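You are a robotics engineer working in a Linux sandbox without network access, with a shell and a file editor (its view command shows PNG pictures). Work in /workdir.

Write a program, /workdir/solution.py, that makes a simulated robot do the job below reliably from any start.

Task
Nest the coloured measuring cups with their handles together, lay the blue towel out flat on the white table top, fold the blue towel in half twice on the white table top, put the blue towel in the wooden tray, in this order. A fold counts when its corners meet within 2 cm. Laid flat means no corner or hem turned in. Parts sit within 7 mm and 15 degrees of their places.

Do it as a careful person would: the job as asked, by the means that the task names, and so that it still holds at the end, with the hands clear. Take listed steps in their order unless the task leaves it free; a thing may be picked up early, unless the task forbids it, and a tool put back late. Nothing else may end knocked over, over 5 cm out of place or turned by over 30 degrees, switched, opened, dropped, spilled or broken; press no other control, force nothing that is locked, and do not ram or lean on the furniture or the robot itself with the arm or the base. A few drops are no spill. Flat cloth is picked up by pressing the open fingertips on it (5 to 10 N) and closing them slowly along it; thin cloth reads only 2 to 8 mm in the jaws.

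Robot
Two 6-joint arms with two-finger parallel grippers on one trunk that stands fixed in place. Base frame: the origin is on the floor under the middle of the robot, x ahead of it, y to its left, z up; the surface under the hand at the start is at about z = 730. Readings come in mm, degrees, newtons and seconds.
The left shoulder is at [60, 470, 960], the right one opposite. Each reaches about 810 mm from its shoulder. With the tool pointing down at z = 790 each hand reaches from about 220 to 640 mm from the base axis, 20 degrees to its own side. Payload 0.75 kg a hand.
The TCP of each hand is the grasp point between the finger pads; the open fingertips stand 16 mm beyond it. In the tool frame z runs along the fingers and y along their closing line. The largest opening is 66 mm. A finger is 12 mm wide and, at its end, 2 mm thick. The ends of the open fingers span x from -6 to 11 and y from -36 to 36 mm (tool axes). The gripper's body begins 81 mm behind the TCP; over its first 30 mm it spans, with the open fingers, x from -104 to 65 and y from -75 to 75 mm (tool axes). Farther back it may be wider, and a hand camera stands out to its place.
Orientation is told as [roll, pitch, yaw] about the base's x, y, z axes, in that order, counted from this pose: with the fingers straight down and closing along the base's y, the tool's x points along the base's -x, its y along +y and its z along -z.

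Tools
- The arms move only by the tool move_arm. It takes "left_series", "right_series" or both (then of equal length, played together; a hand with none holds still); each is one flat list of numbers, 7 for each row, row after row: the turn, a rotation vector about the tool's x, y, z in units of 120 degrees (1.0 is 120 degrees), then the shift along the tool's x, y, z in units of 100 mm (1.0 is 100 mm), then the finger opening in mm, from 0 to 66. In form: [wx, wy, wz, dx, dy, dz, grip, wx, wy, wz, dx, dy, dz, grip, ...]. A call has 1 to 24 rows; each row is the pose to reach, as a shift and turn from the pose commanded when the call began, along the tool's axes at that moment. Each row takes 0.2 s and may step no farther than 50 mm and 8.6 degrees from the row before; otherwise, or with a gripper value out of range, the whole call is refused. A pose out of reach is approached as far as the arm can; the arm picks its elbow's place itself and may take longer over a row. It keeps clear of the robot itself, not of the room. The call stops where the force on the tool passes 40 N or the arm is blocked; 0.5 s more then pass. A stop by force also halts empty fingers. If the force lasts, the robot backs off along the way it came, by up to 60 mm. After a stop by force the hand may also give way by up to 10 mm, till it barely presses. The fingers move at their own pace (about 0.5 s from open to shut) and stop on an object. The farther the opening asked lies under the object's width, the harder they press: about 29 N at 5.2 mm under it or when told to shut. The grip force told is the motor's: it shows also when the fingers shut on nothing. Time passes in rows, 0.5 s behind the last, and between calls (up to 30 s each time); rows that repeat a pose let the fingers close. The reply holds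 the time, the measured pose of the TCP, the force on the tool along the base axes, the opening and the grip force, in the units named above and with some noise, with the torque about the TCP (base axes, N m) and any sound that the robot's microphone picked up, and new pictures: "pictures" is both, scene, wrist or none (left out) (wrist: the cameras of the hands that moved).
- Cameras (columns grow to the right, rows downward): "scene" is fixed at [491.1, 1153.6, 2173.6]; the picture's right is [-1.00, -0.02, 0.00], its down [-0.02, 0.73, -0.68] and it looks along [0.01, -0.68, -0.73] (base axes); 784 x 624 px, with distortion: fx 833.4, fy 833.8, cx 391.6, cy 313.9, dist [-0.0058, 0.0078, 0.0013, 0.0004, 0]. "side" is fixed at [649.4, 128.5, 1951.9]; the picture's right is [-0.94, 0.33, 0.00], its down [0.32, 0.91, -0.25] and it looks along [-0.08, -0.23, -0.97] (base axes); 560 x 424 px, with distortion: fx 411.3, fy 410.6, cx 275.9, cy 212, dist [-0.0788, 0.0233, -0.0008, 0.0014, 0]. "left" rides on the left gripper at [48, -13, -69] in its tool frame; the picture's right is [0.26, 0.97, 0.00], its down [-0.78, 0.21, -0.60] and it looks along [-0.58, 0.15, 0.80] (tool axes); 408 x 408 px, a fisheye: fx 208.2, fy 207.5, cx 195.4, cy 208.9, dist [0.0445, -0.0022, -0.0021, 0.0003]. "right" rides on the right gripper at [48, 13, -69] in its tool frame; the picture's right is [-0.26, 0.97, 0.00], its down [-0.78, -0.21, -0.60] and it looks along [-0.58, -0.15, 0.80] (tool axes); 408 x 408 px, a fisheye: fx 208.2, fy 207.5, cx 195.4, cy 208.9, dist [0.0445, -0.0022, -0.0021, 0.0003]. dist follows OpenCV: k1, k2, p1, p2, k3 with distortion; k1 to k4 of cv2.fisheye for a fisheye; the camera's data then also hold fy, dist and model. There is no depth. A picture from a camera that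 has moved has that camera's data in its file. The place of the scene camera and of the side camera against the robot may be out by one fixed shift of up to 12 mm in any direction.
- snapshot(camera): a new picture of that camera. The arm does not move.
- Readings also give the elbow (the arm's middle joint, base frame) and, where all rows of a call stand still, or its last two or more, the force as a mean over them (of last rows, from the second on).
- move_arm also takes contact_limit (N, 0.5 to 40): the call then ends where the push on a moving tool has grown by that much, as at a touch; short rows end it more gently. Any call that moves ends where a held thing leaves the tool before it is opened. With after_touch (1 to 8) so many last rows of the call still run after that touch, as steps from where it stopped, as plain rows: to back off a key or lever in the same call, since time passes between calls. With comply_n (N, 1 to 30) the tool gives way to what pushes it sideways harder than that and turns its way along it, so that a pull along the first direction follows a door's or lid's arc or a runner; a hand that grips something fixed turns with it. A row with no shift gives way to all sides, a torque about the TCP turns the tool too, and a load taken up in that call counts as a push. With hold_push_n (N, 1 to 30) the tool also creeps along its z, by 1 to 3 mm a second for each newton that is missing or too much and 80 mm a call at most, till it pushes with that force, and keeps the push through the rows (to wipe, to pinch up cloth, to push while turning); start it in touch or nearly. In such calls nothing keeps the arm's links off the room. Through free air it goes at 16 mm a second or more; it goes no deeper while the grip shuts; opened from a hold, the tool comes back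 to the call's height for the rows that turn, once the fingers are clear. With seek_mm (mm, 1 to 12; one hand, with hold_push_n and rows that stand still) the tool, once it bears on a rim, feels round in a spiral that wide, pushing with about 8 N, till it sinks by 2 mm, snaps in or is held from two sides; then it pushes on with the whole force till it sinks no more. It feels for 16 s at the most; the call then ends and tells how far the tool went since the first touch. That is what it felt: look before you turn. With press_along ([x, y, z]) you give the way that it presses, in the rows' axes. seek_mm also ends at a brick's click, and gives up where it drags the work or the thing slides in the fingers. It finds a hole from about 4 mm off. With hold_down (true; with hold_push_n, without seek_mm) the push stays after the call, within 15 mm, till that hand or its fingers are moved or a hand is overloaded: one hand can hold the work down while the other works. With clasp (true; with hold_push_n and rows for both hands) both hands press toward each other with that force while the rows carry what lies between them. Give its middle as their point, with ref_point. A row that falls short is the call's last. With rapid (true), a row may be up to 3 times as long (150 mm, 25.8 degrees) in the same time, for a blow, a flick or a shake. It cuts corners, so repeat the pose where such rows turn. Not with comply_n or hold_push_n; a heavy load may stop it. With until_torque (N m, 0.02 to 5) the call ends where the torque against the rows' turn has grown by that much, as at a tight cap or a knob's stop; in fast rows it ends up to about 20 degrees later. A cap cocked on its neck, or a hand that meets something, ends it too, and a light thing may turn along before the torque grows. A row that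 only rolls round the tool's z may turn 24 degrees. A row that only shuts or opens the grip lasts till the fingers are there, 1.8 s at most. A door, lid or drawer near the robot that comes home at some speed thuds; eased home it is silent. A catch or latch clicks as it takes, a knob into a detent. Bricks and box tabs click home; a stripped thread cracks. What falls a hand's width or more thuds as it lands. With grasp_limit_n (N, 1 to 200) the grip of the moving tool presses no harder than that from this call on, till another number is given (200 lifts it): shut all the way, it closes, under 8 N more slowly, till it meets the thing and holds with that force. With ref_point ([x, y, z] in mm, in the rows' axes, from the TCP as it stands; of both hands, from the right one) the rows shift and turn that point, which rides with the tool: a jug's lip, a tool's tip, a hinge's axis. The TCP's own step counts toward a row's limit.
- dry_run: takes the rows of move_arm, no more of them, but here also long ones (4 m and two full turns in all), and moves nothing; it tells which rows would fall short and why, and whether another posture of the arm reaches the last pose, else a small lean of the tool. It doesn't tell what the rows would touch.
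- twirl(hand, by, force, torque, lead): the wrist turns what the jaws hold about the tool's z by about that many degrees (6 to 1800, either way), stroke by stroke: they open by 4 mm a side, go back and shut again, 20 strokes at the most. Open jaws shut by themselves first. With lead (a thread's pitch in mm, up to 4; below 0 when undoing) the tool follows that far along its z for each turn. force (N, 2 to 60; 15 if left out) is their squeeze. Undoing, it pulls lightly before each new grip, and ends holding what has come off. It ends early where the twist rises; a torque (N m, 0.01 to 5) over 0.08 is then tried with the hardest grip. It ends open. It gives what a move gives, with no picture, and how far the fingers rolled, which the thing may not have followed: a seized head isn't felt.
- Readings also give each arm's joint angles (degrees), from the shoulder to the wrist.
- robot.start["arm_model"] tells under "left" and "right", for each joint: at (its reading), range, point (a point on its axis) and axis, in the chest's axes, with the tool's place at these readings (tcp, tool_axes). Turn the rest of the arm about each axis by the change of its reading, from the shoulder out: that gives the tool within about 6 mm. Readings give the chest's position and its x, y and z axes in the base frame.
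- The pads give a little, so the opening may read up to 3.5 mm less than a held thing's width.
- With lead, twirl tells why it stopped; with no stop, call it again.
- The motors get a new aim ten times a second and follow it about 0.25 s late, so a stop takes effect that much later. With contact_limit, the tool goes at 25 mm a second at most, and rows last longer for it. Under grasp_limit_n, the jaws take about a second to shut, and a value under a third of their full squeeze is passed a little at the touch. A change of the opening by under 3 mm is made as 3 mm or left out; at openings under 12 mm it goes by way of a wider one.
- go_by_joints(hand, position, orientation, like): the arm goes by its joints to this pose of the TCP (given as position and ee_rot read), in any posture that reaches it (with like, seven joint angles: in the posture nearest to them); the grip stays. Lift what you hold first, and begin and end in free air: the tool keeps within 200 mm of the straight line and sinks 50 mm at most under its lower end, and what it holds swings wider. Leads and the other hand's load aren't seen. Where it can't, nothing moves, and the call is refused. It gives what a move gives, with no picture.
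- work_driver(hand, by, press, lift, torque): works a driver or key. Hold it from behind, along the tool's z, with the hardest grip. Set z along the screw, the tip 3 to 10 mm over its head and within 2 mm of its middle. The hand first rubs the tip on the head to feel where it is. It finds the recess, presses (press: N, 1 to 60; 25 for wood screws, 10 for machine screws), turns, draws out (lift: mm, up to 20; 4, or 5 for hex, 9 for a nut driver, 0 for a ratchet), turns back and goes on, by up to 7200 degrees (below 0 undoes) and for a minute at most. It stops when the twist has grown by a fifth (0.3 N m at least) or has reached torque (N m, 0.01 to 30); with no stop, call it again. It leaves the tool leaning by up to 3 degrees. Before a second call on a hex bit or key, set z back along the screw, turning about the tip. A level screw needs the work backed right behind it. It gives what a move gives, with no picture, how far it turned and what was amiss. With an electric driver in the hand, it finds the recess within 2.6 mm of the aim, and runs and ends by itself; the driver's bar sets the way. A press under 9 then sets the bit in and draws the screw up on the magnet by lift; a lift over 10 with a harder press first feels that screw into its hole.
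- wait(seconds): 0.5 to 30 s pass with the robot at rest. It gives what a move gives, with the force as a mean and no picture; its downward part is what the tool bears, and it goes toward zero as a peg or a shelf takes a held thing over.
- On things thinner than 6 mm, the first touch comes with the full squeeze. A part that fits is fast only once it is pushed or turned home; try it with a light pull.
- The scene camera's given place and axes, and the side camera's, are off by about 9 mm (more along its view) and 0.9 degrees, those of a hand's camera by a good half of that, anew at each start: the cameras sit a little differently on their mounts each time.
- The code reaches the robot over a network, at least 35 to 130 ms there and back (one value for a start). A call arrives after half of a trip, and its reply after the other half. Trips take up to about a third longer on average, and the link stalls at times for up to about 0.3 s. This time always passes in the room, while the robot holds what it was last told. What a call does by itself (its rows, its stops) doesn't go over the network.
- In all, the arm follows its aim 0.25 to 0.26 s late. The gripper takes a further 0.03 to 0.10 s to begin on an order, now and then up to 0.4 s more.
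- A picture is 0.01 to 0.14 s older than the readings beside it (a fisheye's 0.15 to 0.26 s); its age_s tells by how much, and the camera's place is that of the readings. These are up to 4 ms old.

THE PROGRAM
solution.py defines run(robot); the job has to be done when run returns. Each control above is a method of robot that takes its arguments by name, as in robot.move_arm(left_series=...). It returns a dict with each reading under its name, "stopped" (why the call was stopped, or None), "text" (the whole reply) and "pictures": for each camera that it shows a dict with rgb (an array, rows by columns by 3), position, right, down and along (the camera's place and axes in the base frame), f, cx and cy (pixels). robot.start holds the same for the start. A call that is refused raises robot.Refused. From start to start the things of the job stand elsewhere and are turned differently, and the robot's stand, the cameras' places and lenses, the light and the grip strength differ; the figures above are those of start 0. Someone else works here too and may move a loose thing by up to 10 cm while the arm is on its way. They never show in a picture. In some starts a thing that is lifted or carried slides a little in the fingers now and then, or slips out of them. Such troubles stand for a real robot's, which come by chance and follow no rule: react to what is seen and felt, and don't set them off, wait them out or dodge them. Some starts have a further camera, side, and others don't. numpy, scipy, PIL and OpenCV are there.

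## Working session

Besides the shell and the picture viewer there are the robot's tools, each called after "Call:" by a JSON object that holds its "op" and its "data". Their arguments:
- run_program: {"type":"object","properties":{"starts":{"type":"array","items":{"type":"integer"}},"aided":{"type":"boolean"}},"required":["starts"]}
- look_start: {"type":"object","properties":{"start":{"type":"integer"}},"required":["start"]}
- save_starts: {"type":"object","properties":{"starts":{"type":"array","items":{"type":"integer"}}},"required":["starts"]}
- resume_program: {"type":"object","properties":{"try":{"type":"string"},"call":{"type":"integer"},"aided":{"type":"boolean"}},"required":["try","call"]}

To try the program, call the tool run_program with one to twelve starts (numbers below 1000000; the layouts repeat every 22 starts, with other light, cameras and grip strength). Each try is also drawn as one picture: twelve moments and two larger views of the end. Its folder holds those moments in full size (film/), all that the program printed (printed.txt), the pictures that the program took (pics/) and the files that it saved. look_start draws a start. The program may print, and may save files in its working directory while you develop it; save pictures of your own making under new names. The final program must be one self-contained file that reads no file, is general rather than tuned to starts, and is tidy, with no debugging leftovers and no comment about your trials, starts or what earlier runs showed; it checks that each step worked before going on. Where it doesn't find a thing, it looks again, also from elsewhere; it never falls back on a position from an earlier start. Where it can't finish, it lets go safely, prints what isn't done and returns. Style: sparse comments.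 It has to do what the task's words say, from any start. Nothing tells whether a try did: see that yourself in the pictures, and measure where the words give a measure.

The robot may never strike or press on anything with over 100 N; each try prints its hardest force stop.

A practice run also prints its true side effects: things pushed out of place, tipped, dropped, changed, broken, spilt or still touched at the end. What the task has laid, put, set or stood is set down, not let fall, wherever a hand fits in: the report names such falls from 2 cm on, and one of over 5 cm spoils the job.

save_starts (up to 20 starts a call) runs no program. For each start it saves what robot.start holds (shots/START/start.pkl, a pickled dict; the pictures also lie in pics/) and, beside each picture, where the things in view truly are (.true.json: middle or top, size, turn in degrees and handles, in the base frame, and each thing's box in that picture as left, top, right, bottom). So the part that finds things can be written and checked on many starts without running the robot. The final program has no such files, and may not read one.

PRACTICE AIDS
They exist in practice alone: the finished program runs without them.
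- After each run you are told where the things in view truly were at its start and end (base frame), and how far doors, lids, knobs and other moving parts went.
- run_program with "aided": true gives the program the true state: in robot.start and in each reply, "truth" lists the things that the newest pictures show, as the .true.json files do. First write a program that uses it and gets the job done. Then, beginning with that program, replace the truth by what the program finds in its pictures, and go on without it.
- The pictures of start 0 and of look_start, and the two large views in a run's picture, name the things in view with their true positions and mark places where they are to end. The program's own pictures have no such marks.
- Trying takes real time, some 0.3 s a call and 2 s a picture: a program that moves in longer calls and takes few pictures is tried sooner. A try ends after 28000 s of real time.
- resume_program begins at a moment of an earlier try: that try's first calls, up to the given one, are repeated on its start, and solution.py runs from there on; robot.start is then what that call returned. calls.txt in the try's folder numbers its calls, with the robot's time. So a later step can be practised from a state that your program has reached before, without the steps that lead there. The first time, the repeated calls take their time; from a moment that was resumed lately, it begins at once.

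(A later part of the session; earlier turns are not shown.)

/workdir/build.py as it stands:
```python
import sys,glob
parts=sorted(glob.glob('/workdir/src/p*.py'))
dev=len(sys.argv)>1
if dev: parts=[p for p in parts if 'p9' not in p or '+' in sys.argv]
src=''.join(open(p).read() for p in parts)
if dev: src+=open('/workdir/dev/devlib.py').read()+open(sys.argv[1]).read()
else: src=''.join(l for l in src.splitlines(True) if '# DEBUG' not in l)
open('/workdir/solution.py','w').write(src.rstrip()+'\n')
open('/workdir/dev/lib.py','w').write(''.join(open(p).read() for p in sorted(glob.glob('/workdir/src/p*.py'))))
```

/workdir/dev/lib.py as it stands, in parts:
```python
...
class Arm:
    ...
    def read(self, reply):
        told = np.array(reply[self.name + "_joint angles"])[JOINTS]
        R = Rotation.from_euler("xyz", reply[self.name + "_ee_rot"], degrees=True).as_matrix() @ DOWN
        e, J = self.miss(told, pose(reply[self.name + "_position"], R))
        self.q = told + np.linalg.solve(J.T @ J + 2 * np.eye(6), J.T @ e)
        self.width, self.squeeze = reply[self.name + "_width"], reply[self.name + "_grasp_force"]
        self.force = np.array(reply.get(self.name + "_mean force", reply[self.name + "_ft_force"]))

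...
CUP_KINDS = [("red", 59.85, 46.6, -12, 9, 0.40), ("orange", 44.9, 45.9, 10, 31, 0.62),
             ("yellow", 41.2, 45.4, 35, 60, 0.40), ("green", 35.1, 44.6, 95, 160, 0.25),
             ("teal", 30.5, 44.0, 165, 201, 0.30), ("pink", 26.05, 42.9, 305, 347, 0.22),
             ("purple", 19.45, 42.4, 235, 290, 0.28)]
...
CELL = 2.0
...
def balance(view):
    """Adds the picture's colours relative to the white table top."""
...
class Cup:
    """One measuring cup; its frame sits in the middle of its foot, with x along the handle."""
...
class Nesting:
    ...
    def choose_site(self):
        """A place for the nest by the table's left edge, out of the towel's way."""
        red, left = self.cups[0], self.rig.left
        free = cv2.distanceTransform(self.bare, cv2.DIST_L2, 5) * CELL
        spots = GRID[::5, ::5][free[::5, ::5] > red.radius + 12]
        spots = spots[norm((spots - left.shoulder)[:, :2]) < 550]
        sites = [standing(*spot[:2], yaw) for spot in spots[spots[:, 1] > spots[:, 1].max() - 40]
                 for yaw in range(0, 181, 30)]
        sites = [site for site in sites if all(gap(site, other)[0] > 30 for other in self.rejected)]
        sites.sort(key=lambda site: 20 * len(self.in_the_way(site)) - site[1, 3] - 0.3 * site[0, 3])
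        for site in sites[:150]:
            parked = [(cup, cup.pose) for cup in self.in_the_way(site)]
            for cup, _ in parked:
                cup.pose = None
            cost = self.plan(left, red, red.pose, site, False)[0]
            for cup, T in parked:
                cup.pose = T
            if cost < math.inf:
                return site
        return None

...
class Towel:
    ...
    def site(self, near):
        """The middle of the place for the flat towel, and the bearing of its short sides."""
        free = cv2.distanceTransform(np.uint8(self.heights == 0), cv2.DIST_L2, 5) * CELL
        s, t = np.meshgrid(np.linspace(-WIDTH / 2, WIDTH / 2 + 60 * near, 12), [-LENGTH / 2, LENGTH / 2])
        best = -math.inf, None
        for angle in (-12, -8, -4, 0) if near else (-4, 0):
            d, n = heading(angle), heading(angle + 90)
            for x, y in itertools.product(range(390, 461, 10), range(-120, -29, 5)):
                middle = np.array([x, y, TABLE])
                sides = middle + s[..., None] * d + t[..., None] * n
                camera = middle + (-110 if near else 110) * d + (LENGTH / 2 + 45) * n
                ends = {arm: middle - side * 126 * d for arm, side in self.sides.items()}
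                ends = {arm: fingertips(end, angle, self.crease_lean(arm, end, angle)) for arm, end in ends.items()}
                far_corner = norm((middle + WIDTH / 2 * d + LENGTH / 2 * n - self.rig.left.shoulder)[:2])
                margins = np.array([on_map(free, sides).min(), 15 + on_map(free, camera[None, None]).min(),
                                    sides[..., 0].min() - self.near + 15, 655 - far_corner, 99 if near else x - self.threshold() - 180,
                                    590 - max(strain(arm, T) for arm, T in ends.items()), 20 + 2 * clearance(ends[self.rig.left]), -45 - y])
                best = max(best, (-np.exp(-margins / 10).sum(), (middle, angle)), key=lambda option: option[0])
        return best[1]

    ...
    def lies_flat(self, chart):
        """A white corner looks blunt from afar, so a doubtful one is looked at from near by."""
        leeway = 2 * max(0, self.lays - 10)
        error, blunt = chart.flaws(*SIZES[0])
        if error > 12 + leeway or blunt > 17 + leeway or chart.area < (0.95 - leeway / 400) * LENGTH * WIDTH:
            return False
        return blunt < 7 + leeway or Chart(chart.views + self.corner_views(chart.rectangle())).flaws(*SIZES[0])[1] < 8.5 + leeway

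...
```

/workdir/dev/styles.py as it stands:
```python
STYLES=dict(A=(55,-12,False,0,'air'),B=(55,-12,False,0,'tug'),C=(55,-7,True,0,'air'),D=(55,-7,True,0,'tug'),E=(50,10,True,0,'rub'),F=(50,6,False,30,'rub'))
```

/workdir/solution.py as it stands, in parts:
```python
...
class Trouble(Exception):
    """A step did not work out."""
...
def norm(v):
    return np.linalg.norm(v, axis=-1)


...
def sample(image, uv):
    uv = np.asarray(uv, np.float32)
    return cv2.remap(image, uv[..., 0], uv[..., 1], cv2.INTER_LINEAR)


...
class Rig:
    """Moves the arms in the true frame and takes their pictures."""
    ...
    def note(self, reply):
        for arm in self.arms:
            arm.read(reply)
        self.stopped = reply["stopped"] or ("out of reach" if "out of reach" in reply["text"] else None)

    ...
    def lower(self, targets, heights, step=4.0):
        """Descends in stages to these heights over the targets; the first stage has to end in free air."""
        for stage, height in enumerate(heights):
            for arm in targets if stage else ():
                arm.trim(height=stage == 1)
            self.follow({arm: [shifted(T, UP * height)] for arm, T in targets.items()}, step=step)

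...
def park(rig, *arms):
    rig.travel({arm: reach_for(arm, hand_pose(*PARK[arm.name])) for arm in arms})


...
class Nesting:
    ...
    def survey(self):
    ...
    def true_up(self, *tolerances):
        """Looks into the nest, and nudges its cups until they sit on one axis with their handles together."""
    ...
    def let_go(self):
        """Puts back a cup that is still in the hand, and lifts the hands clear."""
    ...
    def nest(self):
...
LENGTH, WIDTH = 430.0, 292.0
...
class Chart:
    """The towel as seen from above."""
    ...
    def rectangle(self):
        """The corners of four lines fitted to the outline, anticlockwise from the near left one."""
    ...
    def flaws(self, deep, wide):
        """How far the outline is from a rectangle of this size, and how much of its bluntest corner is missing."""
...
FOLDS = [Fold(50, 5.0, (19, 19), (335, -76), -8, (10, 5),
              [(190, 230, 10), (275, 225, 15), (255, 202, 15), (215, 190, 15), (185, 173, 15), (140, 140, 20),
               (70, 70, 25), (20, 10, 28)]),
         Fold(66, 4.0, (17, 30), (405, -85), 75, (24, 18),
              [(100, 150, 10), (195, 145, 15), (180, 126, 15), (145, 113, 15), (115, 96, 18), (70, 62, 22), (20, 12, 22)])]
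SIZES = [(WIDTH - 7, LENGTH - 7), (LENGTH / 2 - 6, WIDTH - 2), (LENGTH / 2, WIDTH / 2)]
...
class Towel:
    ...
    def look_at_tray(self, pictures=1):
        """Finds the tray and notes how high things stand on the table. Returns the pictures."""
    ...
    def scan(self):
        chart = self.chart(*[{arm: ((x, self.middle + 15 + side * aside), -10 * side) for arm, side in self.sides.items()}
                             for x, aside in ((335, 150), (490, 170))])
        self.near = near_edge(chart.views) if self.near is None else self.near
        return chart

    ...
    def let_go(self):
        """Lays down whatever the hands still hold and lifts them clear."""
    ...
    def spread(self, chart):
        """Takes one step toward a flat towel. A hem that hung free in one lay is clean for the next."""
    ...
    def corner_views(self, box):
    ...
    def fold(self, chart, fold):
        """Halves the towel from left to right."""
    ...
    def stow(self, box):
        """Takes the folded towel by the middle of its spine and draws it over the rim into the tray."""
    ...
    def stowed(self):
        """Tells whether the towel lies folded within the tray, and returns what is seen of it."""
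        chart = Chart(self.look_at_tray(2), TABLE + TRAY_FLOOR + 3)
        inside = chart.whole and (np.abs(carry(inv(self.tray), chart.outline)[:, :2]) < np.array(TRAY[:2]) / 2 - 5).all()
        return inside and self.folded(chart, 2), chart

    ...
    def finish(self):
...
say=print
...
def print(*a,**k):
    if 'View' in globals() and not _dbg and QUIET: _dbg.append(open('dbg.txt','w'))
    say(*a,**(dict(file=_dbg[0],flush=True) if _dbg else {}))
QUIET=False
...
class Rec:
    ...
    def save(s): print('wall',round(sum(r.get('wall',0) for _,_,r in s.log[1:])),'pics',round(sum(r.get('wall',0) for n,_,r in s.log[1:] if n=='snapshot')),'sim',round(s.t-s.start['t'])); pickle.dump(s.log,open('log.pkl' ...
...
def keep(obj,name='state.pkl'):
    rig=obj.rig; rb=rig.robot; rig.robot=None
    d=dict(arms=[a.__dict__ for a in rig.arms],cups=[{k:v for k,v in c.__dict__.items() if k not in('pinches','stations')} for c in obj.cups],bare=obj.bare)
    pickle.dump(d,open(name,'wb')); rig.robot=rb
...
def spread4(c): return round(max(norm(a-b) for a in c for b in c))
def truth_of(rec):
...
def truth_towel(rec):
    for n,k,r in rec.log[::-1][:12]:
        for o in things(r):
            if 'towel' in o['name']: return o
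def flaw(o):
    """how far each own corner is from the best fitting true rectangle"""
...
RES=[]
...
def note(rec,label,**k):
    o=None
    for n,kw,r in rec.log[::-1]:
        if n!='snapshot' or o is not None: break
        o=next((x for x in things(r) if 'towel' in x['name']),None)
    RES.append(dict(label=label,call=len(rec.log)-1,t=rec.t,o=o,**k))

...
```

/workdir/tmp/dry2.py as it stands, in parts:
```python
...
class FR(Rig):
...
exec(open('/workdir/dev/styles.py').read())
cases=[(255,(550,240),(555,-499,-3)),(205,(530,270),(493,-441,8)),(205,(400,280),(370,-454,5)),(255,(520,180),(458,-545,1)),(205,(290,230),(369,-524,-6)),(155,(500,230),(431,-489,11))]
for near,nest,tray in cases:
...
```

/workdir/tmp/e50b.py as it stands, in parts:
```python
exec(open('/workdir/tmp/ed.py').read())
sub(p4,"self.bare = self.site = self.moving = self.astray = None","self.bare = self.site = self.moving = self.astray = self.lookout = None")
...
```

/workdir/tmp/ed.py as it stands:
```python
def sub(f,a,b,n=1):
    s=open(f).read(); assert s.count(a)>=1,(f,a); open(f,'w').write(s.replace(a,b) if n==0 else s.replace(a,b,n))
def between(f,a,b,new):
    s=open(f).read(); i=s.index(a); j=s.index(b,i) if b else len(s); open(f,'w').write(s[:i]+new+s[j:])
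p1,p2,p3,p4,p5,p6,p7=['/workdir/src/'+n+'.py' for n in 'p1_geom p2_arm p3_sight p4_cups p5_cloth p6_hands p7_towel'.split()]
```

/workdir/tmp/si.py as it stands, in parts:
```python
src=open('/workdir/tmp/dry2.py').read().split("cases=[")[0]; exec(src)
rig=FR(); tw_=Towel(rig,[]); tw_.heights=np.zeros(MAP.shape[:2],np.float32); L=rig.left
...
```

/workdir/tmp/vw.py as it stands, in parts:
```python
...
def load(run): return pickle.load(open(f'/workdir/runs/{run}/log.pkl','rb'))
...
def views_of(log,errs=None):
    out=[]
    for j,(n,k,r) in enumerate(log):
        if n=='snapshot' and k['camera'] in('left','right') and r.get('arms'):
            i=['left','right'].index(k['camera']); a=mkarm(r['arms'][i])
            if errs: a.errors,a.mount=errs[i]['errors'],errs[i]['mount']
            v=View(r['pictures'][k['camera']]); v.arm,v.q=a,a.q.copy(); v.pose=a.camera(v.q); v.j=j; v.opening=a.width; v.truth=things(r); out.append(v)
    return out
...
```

```bash
cd /workdir && python3 - <<'E'
exec(open('/workdir/tmp/ed.py').read())
sub(p4,"- site[1, 3] - 0.3 * site[0, 3])","- site[1, 3] + 0.4 * abs(site[0, 3] - 410))")
sub(p7,"""        free = cv2.distanceTransform(np.uint8(self.heights == 0), cv2.DIST_L2, 5) * CELL
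""","""        free, taken = (cv2.distanceTransform(np.uint8(mask), cv2.DIST_L2, 5) * CELL for mask in (self.heights == 0, self.heights > 0))
        free -= taken
""")
sub(p7,"655 - far_corner, 99","max(10, 655 - far_corner), 99")
s=open('tmp/dry2.py').read()
s=s.replace("cases=[(255,(550,240),(555,-499,-3)),(205,(530,270),(493,-441,8)),(205,(400,280),(370,-454,5)),(255,(520,180),(458,-545,1)),(205,(290,230),(369,-524,-6)),(155,(500,230),(431,-489,11))]",
"cases=[(255,(420,240),(555,-499,-3)),(205,(410,280),(493,-441,8)),(255,(410,180),(458,-545,1)),(255,(520,180),(458,-545,1)),(155,(450,230),(431,-489,11))]")
open('tmp/dry2.py','w').write(s)
E
python3 build.py dev/e1.py >/dev/null; timeout 550 python3 tmp/dry2.py 2>&1 | cut -c1-250 | awk '{k=$1" "$2" "$3; if ($1=="!" && (c[k]++>=1 || $2=="stow" || $2=="fold1")) next; if ($1=="==") delete c; print}' | head -90
```

```text
== 255 (420, 240) (555, -499, -3) mid -98.0 site (array([440., -75., 730.]), 0) (array([450., -75., 730.]), 0)
   double290:41 double490:108 rough1:32 rough2:32 nearA:33 farA:32 nearB:36 farB:36 nearC:34 farC:31 nearD:37 farD:35 nearE:34 farE:31 nearF:33 farF:32 views:10 fold1:30 fold1:30 fold2:27 stow:36
== 205 (410, 280) (493, -441, 8) mid -55.0 site (array([430., -65., 730.]), 0) (array([440., -65., 730.]), 0)
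   double290:41 double490:108 rough1:32 rough2:32 nearA:33 farA:32 nearB:36 farB:36 nearC:34 farC:0NO nearD:37 farD:0NO nearE:34 farE:31 nearF:33 farF:32 views:10 fold1:30 fold1:30 fold2:27 stow:35
== 255 (410, 180) (458, -545, 1) mid -130.0 site (array([ 440., -110.,  730.]), -4) (array([ 440., -110.,  730.]), -4)
     ! nearF left tip [364.  94. 751.] wrist [467.  88. 939.] q [ 42.  58.  58.  21.  85. -53.] step 8 touch True
   double290:42 double490:108 rough1:31 rough2:32 nearA:32 farA:0NO nearB:35 farB:0NO nearC:33 farC:31 nearD:37 farD:35 nearE:33 farE:31 nearF:33 farF:0NO views:10 fold1:30 fold1:30 fold2:27 stow:36
== 255 (520, 180) (458, -545, 1) mid -130.0 site (array([ 460., -115.,  730.]), -12) (array([ 460., -105.,  730.]), -4)
     ! rough1 left tip [507.  85. 731.] wrist [518. 123. 942.] q [ 36.  62.  50.  13.  64. 108.] step 0 touch True
   double290:42 double490:108 rough1:31 rough2:32 nearA:31 farA:0NO nearB:34 farB:0NO nearC:32 farC:0NO nearD:36 farD:0NO nearE:33 farE:0NO nearF:32 farF:0NO views:10 fold1:29 fold1:30 fold2:27 stow:36
== 155 (450, 230) (431, -489, 11) mid -89.0 site (array([420., -75., 730.]), -4) (array([450., -75., 730.]), 0)
   double290:41 double490:108 rough1:31 rough2:32 nearA:33 farA:33 nearB:36 farB:36 nearC:34 farC:32 nearD:37 farD:35 nearE:34 farE:32 nearF:33 farF:32 views:10 fold1:30 fold1:30 fold2:27 stow:35
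```

```bash
cd /workdir && cat > dev/e1.py <<'E'

import random, traceback
STYLES=dict(A=(55,-12,False,0,'air'),B=(55,-12,False,0,'tug'),C=(55,-7,True,0,'air'),D=(55,-7,True,0,'tug'),E=(50,10,True,0,'rub'),F=(50,6,False,30,'rub'))
def pairs(o):
    c=np.array(o['own_corners']); return round(norm(c[0]-c[1])),round(norm(c[2]-c[3]))
def run(robot):
    global QUIET; QUIET=True
    rec=Rec(robot); rec.limit=LIMIT; out=[]; R=random.Random(int(abs(robot.start['left_position'][0]*977+robot.start['right_position'][1]*131)*10))
    def mark(s,show=True): show and out.append(s); print('##',s,len(rec.log)-1,round(rec.t),truth_of(rec))
    try:
        rig=Rig(rec); rec.rig=rig; N=Nesting(rig); N.survey(); keep(N,'survey.pkl')
        N.nest(); park(rig,*rig.arms); keep(N); mark(f'N{round(rec.t)}/{len(N.failed)}')
        T=Towel(rig,N.cups); T.look_at_tray()
        order=[]; state=0; views=0; T.used=None; crashes=0; tries=0; rounds=0
        while True:
            try:
                chart=T.scan(); o=truth_towel(rec)
                if not chart.whole: chart=Chart(chart.views+T.look_at_tray(2)); o=truth_towel(rec) or o
                if not chart.found: raise Trouble('not seen')
                share=chart.area/LENGTH/WIDTH; used,T.used=T.used,None; fl=chart.flaws(*SIZES[state]) if share>0.15 else None
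                note(rec,'scan',share=share,used=used,state=state,laid=list(T.laid),flaws=fl,truth=o)
                if o is None: mark('?'); T.spread(chart); continue
                if state==0:
                    f=flaw(o); clean=isinstance(used,tuple); flat=chart.whole and f.max()<=9 and o['lies_open']>=0.97
                    key=clean and next(k for k,v in STYLES.items() if v==used[0])
                    if clean: order.remove(key)
                    mark('-' if used is None else 'r' if not clean else f"{key if used[1] else key.lower()}{f.max()}")
                    if used and fl and fl[0]<16 and fl[1]<20 and views<5:
                        views+=1; note(rec,'closeups',flaw=f,flaws=Chart(chart.views+T.corner_views(chart.rectangle())).flaws(*SIZES[0]),far=fl)
                    if flat: T.laid=T.laid[-1:]
                    if used and (flat and (T.lays>=6 and not rounds or rec.t>1150) or chart.whole and not rounds and rec.t>1500 and f.max()<=25 and o['lies_open']>=0.94):
                        note(rec,'fold1',flaw=f,box=chart.rectangle()); state=1; tries=0; T.laid=[]; T.fold(chart,FOLDS[0])
                        continue
                    order=order or R.sample(list(STYLES),6); order.append(order.pop(0)); T.style=STYLES[order[0]]; T.spread(chart)
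                elif state==1:
                    tries+=1
                    if tries==1 and T.lays and share>0.9: mark('again'); T.fold(chart,FOLDS[0]); tries=0; continue
                    mark(f'h{max(pairs(o))}')
                    if not chart.whole or abs(share-0.49)>0.1 or tries>4: state=0; continue
                    note(rec,'fold2',box=chart.rectangle()); T.fold(chart,FOLDS[1]); state=2; tries=0
                else:
                    mark(f"q{spread4(np.array(o['own_corners']))}"); tries+=1
                    if chart.whole and abs(share-0.25)<0.07 and tries<4:
                        T.scoop=R.choice([35,48]),R.choice([3,6]),R.choice([55,80,110]); note(rec,'stow',scoop=T.scoop,box=chart.rectangle()); rounds+=1; T.stow(chart.rectangle())
                        ok,seen=T.stowed(); note(rec,'stowed',ok=ok,flaws=seen.flaws(*SIZES[2])); mark(f"s{spread4(np.array(truth_towel(rec)['own_corners']))}{'+' if ok else '-'}")
                        if rounds==1: park(rig,rig.right); N.true_up(14,6.8); park(rig,*rig.arms)
                    state=0
            except Trouble as e:
                note(rec,'trouble',e=str(e)); T.used=None; mark('!'+str(e)[-9:].replace(' ','_'))
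                try: T.let_go()
                except Trouble as e: mark('!!'+str(e)[-9:])
            except Exception as e:
                print(traceback.format_exc()); mark('CRASH '+repr(e)[:40]); crashes+=1; state=0
                if crashes>4: break
                try: T.let_go()
                except Trouble as e: mark('!!'+str(e)[-9:])
    except (Trouble,Timeout) as e: mark('END '+str(e))
    finally: rec.save(); pickle.dump(RES,open('res.pkl','wb')); say(' '.join(out))
LIMIT=1850
E
cat > src/p9_run.py <<'E'


# ---------------------------------------------------------------- the job

def run(robot):
    rig = Rig(robot)
    nesting = Nesting(rig)
    towel = Towel(rig, nesting.cups)
    undone = []
    try:
        nesting.survey()
        nesting.nest()
    except (Trouble, robot.Refused) as trouble:
        undone.append(f"nesting the cups ({trouble}), and all of the towel's steps")
    if not undone:
        try:
            park(rig, *rig.arms)
            towel.finish()
        except (Trouble, robot.Refused) as trouble:
            undone.append(f"folding and stowing the towel ({trouble})")
    try:
        park(rig, *rig.arms)
    except (Trouble, robot.Refused) as trouble:
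        undone.append(f"parking the hands ({trouble})")
    print("Not done: " + "; ".join(undone) if undone else "Done.")
E
python3 build.py dev/e1.py; python3 -m pyflakes solution.py 2>/dev/null | head; python3 -c "import ast;ast.parse(open('solution.py').read())"; cat tmp/vw.py; sed -n 1,343p src/p3_sight.py | grep -n "def \|^class "
```

```text
import sys
exec(open('/workdir/dev/lib.py').read()); exec(open('/workdir/dev/devlib.py').read())
sys.path.insert(0,'/workdir/dev')
from mont import mont
def load(run): return pickle.load(open(f'/workdir/runs/{run}/log.pkl','rb'))
def mkarm(d):
    a=Arm.__new__(Arm); a.offset=np.zeros(3); a.__dict__.update(d); return a
def views_of(log,errs=None):
    out=[]
    for j,(n,k,r) in enumerate(log):
        if n=='snapshot' and k['camera'] in('left','right') and r.get('arms'):
            i=['left','right'].index(k['camera']); a=mkarm(r['arms'][i])
            if errs: a.errors,a.mount=errs[i]['errors'],errs[i]['mount']
            v=View(r['pictures'][k['camera']]); v.arm,v.q=a,a.q.copy(); v.pose=a.camera(v.q); v.j=j; v.opening=a.width; v.truth=things(r); out.append(v)
    return out
def draw(ch,views,truth=None,xr=(760,170),yr=(260,-440),level=TABLE+1,extra=()):
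    im=np.stack([mosaic(views,lambda v:np.ascontiguousarray(v.image[...,c]),level)[0] for c in (2,1,0)],-1)
    xs=np.arange(xr[0],xr[1],-1.); ys=np.arange(yr[0],yr[1],-1.)
    P=np.stack([*np.meshgrid(xs,ys,indexing='ij'),np.zeros((len(xs),len(ys)))],-1)
    im=np.ascontiguousarray(np.uint8((on_map(np.float32(im),P)*190).clip(0,255)))
    px=lambda p:(int(round(yr[0]-p[1])),int(round(xr[0]-p[0])))
    if ch.found:
        cv2.polylines(im,[np.array([px(p) for p in ch.outline])],True,(0,160,0),1)
        for c in ch.corners:
            cv2.line(im,px(c.tip),px(c.tip+40*heading(c.inward)),(0,0,255) if c.square else (0,200,255),2); cv2.putText(im,f'{c.angle:.0f}/{c.blunt:.0f}',px(c.tip),0,0.55,(0,0,0),2)
    if truth is not None:
        for i,p in enumerate(truth): cv2.circle(im,px(p),4,(255,0,255),1); cv2.putText(im,str(i),px(p+[14,14,0]),0,0.6,(255,0,255),2)
    for p in extra: cv2.circle(im,px(p),5,(0,255,255),-1)
    return im
def tcorn(v,G):
    for o in v.truth:
        if 'towel' in o['name']: return carry(G,o['own_corners'])
15:def peak(scores, near=None, within=None):
22:def balance(view):
40:def unblocked(view):
50:class Cup:
53:    def __init__(self, name, radius, height, hue_from, hue_to, saturation):
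60:    def mask(self, view, vivid=False):
68:    def scores(self, view):
79:    def handle_yaw(self, view, place):
87:        def cover(offsets):
95:    def handle_missing(self, view):
102:    def outline(self, eye):
126:    def edges(self, view, seen, reach):
151:    def fit(self, view, guess, spread, reaches=(10, 5, 2.5, 2.5)):
161:    def footprint(self, T=None):
166:    def nearest(self, T):
171:    def track(self, view, guess):
179:    def locate(self, view, within=140):
190:def misfit(view, seen, edges):
195:def robust_fit(residuals, x, spread, noise, rounds=4, mean=0.0):
206:def standing(x, y, yaw, foot=TABLE):
210:def yaw_of(T):
214:def blue_of(view):
218:def stamp(image, point, radius, value):
223:def bare_table(views, cups):
242:def on_grid(image, points):
253:def seat_camera(arm, views):
258:    def expected(x):
274:def calibrate(rig, cups, views):
279:    def cameras(x):
282:    def adopt(x):
306:        def blobs(x):
325:    def sights(x):
333:        def outlines(x):
```

```bash
cd /workdir && cat > tmp/sm.py <<'E'
src=open('/workdir/tmp/dry2.py').read().split("class C:")[0]; exec(src)
import traceback
note=probe=lambda *a,**k:None
_p=say
def print(*a,**k): pass
run='049_start9'; log=load(run); R=pickle.load(open(f'runs/{run}/res.pkl','rb')); V=views_of(log); st=pickle.load(open(f'runs/{run}/state.pkl','rb'))
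cups=[Cup(*k) for k in CUP_KINDS]
for c,d in zip(cups,st['cups']): c.__dict__.update(d)
rig=FR(); T=Towel(rig,cups); rig.tw=T; rig.label=''; T.near=205
scans=[r for r in R if r['label']=='scan']
first=[balance(v) for v in V if v.j<scans[0]['call']][-6:-4]
rig.look=lambda *a:first[-1:]*len(a)
T.look_at_tray(); _p(T.tray[:3,3],T.middle)
for r in scans[::2]:
    vs=[balance(v) for v in V if v.j<=r['call']][-4:]; ch=Chart(vs); rig.look=lambda *a:vs[:len(a)]
    T.used=None; T.trails=0; T.laid=[]
    try:
        t=time.time(); fl=ch.flaws(*SIZES[0]); flat=T.lies_flat(ch); T.scan(); T.spread(ch); e=''
    except Trouble as x: e=str(x); T.let_go()
    except Exception: e=traceback.format_exc()
    _p(r['call'],r['state'],round(r['share'],2),np.round(fl),flat,T.used,e,round(time.time()-t))
    if r['state'] and r['share']>0.4:
        try: T.fold(ch,FOLDS[1]); T.stow(ch.rectangle()); _p(T.stowed()[0])
        except Trouble as x: _p(x)
E
timeout 550 python3 tmp/sm.py 2>&1 | cut -c1-200 | tail -40
```

```text
Traceback (most recent call last):
  File "/workdir/tmp/sm.py", line 13, in <module>
    T.look_at_tray(); _p(T.tray[:3,3],T.middle)
    ~~~~~~~~~~~~~~^^
  File "<string>", line 1529, in look_at_tray
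  File "<string>", line 1456, in bring
  File "<string>", line 394, in travel
  File "<string>", line 14, in send
TypeError: 'NoneType' object is not subscriptable
```

```bash
cd /workdir && sed -i "s/rig.label=''; T.near=205/rig.label=''; T.near=205; T.tray=standing(450,-470,0,736)/; s/^T.look_at_tray(); _p/_q=_p; _p=lambda *a:None if str(a[0]).startswith('     !') else _q(*a)\nT.look_at_tray(); _p/" tmp/sm.py && sed -i "s/^def print(\*a,\*\*k): pass/def print(*a,**k): pass/" tmp/sm.py && timeout 550 python3 tmp/sm.py 2>&1 | cut -c1-200 | tail -40
```

```text
[ 450. -470.  736.] -68.0
292 0 0.18 [275.  19.] False None  0
363 0 0.72 [90.  6.] False ((55, -12, False, 0, 'air'), np.True_)  1
429 0 0.96 [13. 13.] False ((55, -12, False, 0, 'air'), np.True_)  1
498 0 0.94 [15. 11.] False ((55, -12, False, 0, 'air'), np.True_)  1
535 0 0.94 [29. 17.] False rough  1
572 0 0.95 [13. 18.] False rough  1
619 0 0.9 [51.  8.] False ((55, -12, False, 0, 'air'), np.True_)  1
674 0 0.95 [68.  1.] False ((55, -12, False, 0, 'air'), np.True_)  1
736 0 0.73 [96.  7.] False ((55, -12, False, 0, 'air'), np.True_)  1
806 0 0.67 [127.   1.] False ((55, -12, False, 0, 'air'), np.True_)  1
862 0 0.95 [17.  5.] False ((55, -12, False, 0, 'air'), np.True_)  1
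908 0 0.79 [71. 13.] False ((55, -12, False, 0, 'air'), np.False_)  0
962 0 0.9 [22.  8.] False ((55, -12, False, 0, 'air'), np.True_)  1
1035 0 0.51 [235.  57.] False rough  0
1090 0 0.94 [32.  9.] False ((55, -12, False, 0, 'air'), np.False_)  0
1137 0 0.59 [120.  10.] False ((55, -12, False, 0, 'air'), np.True_)  1
```

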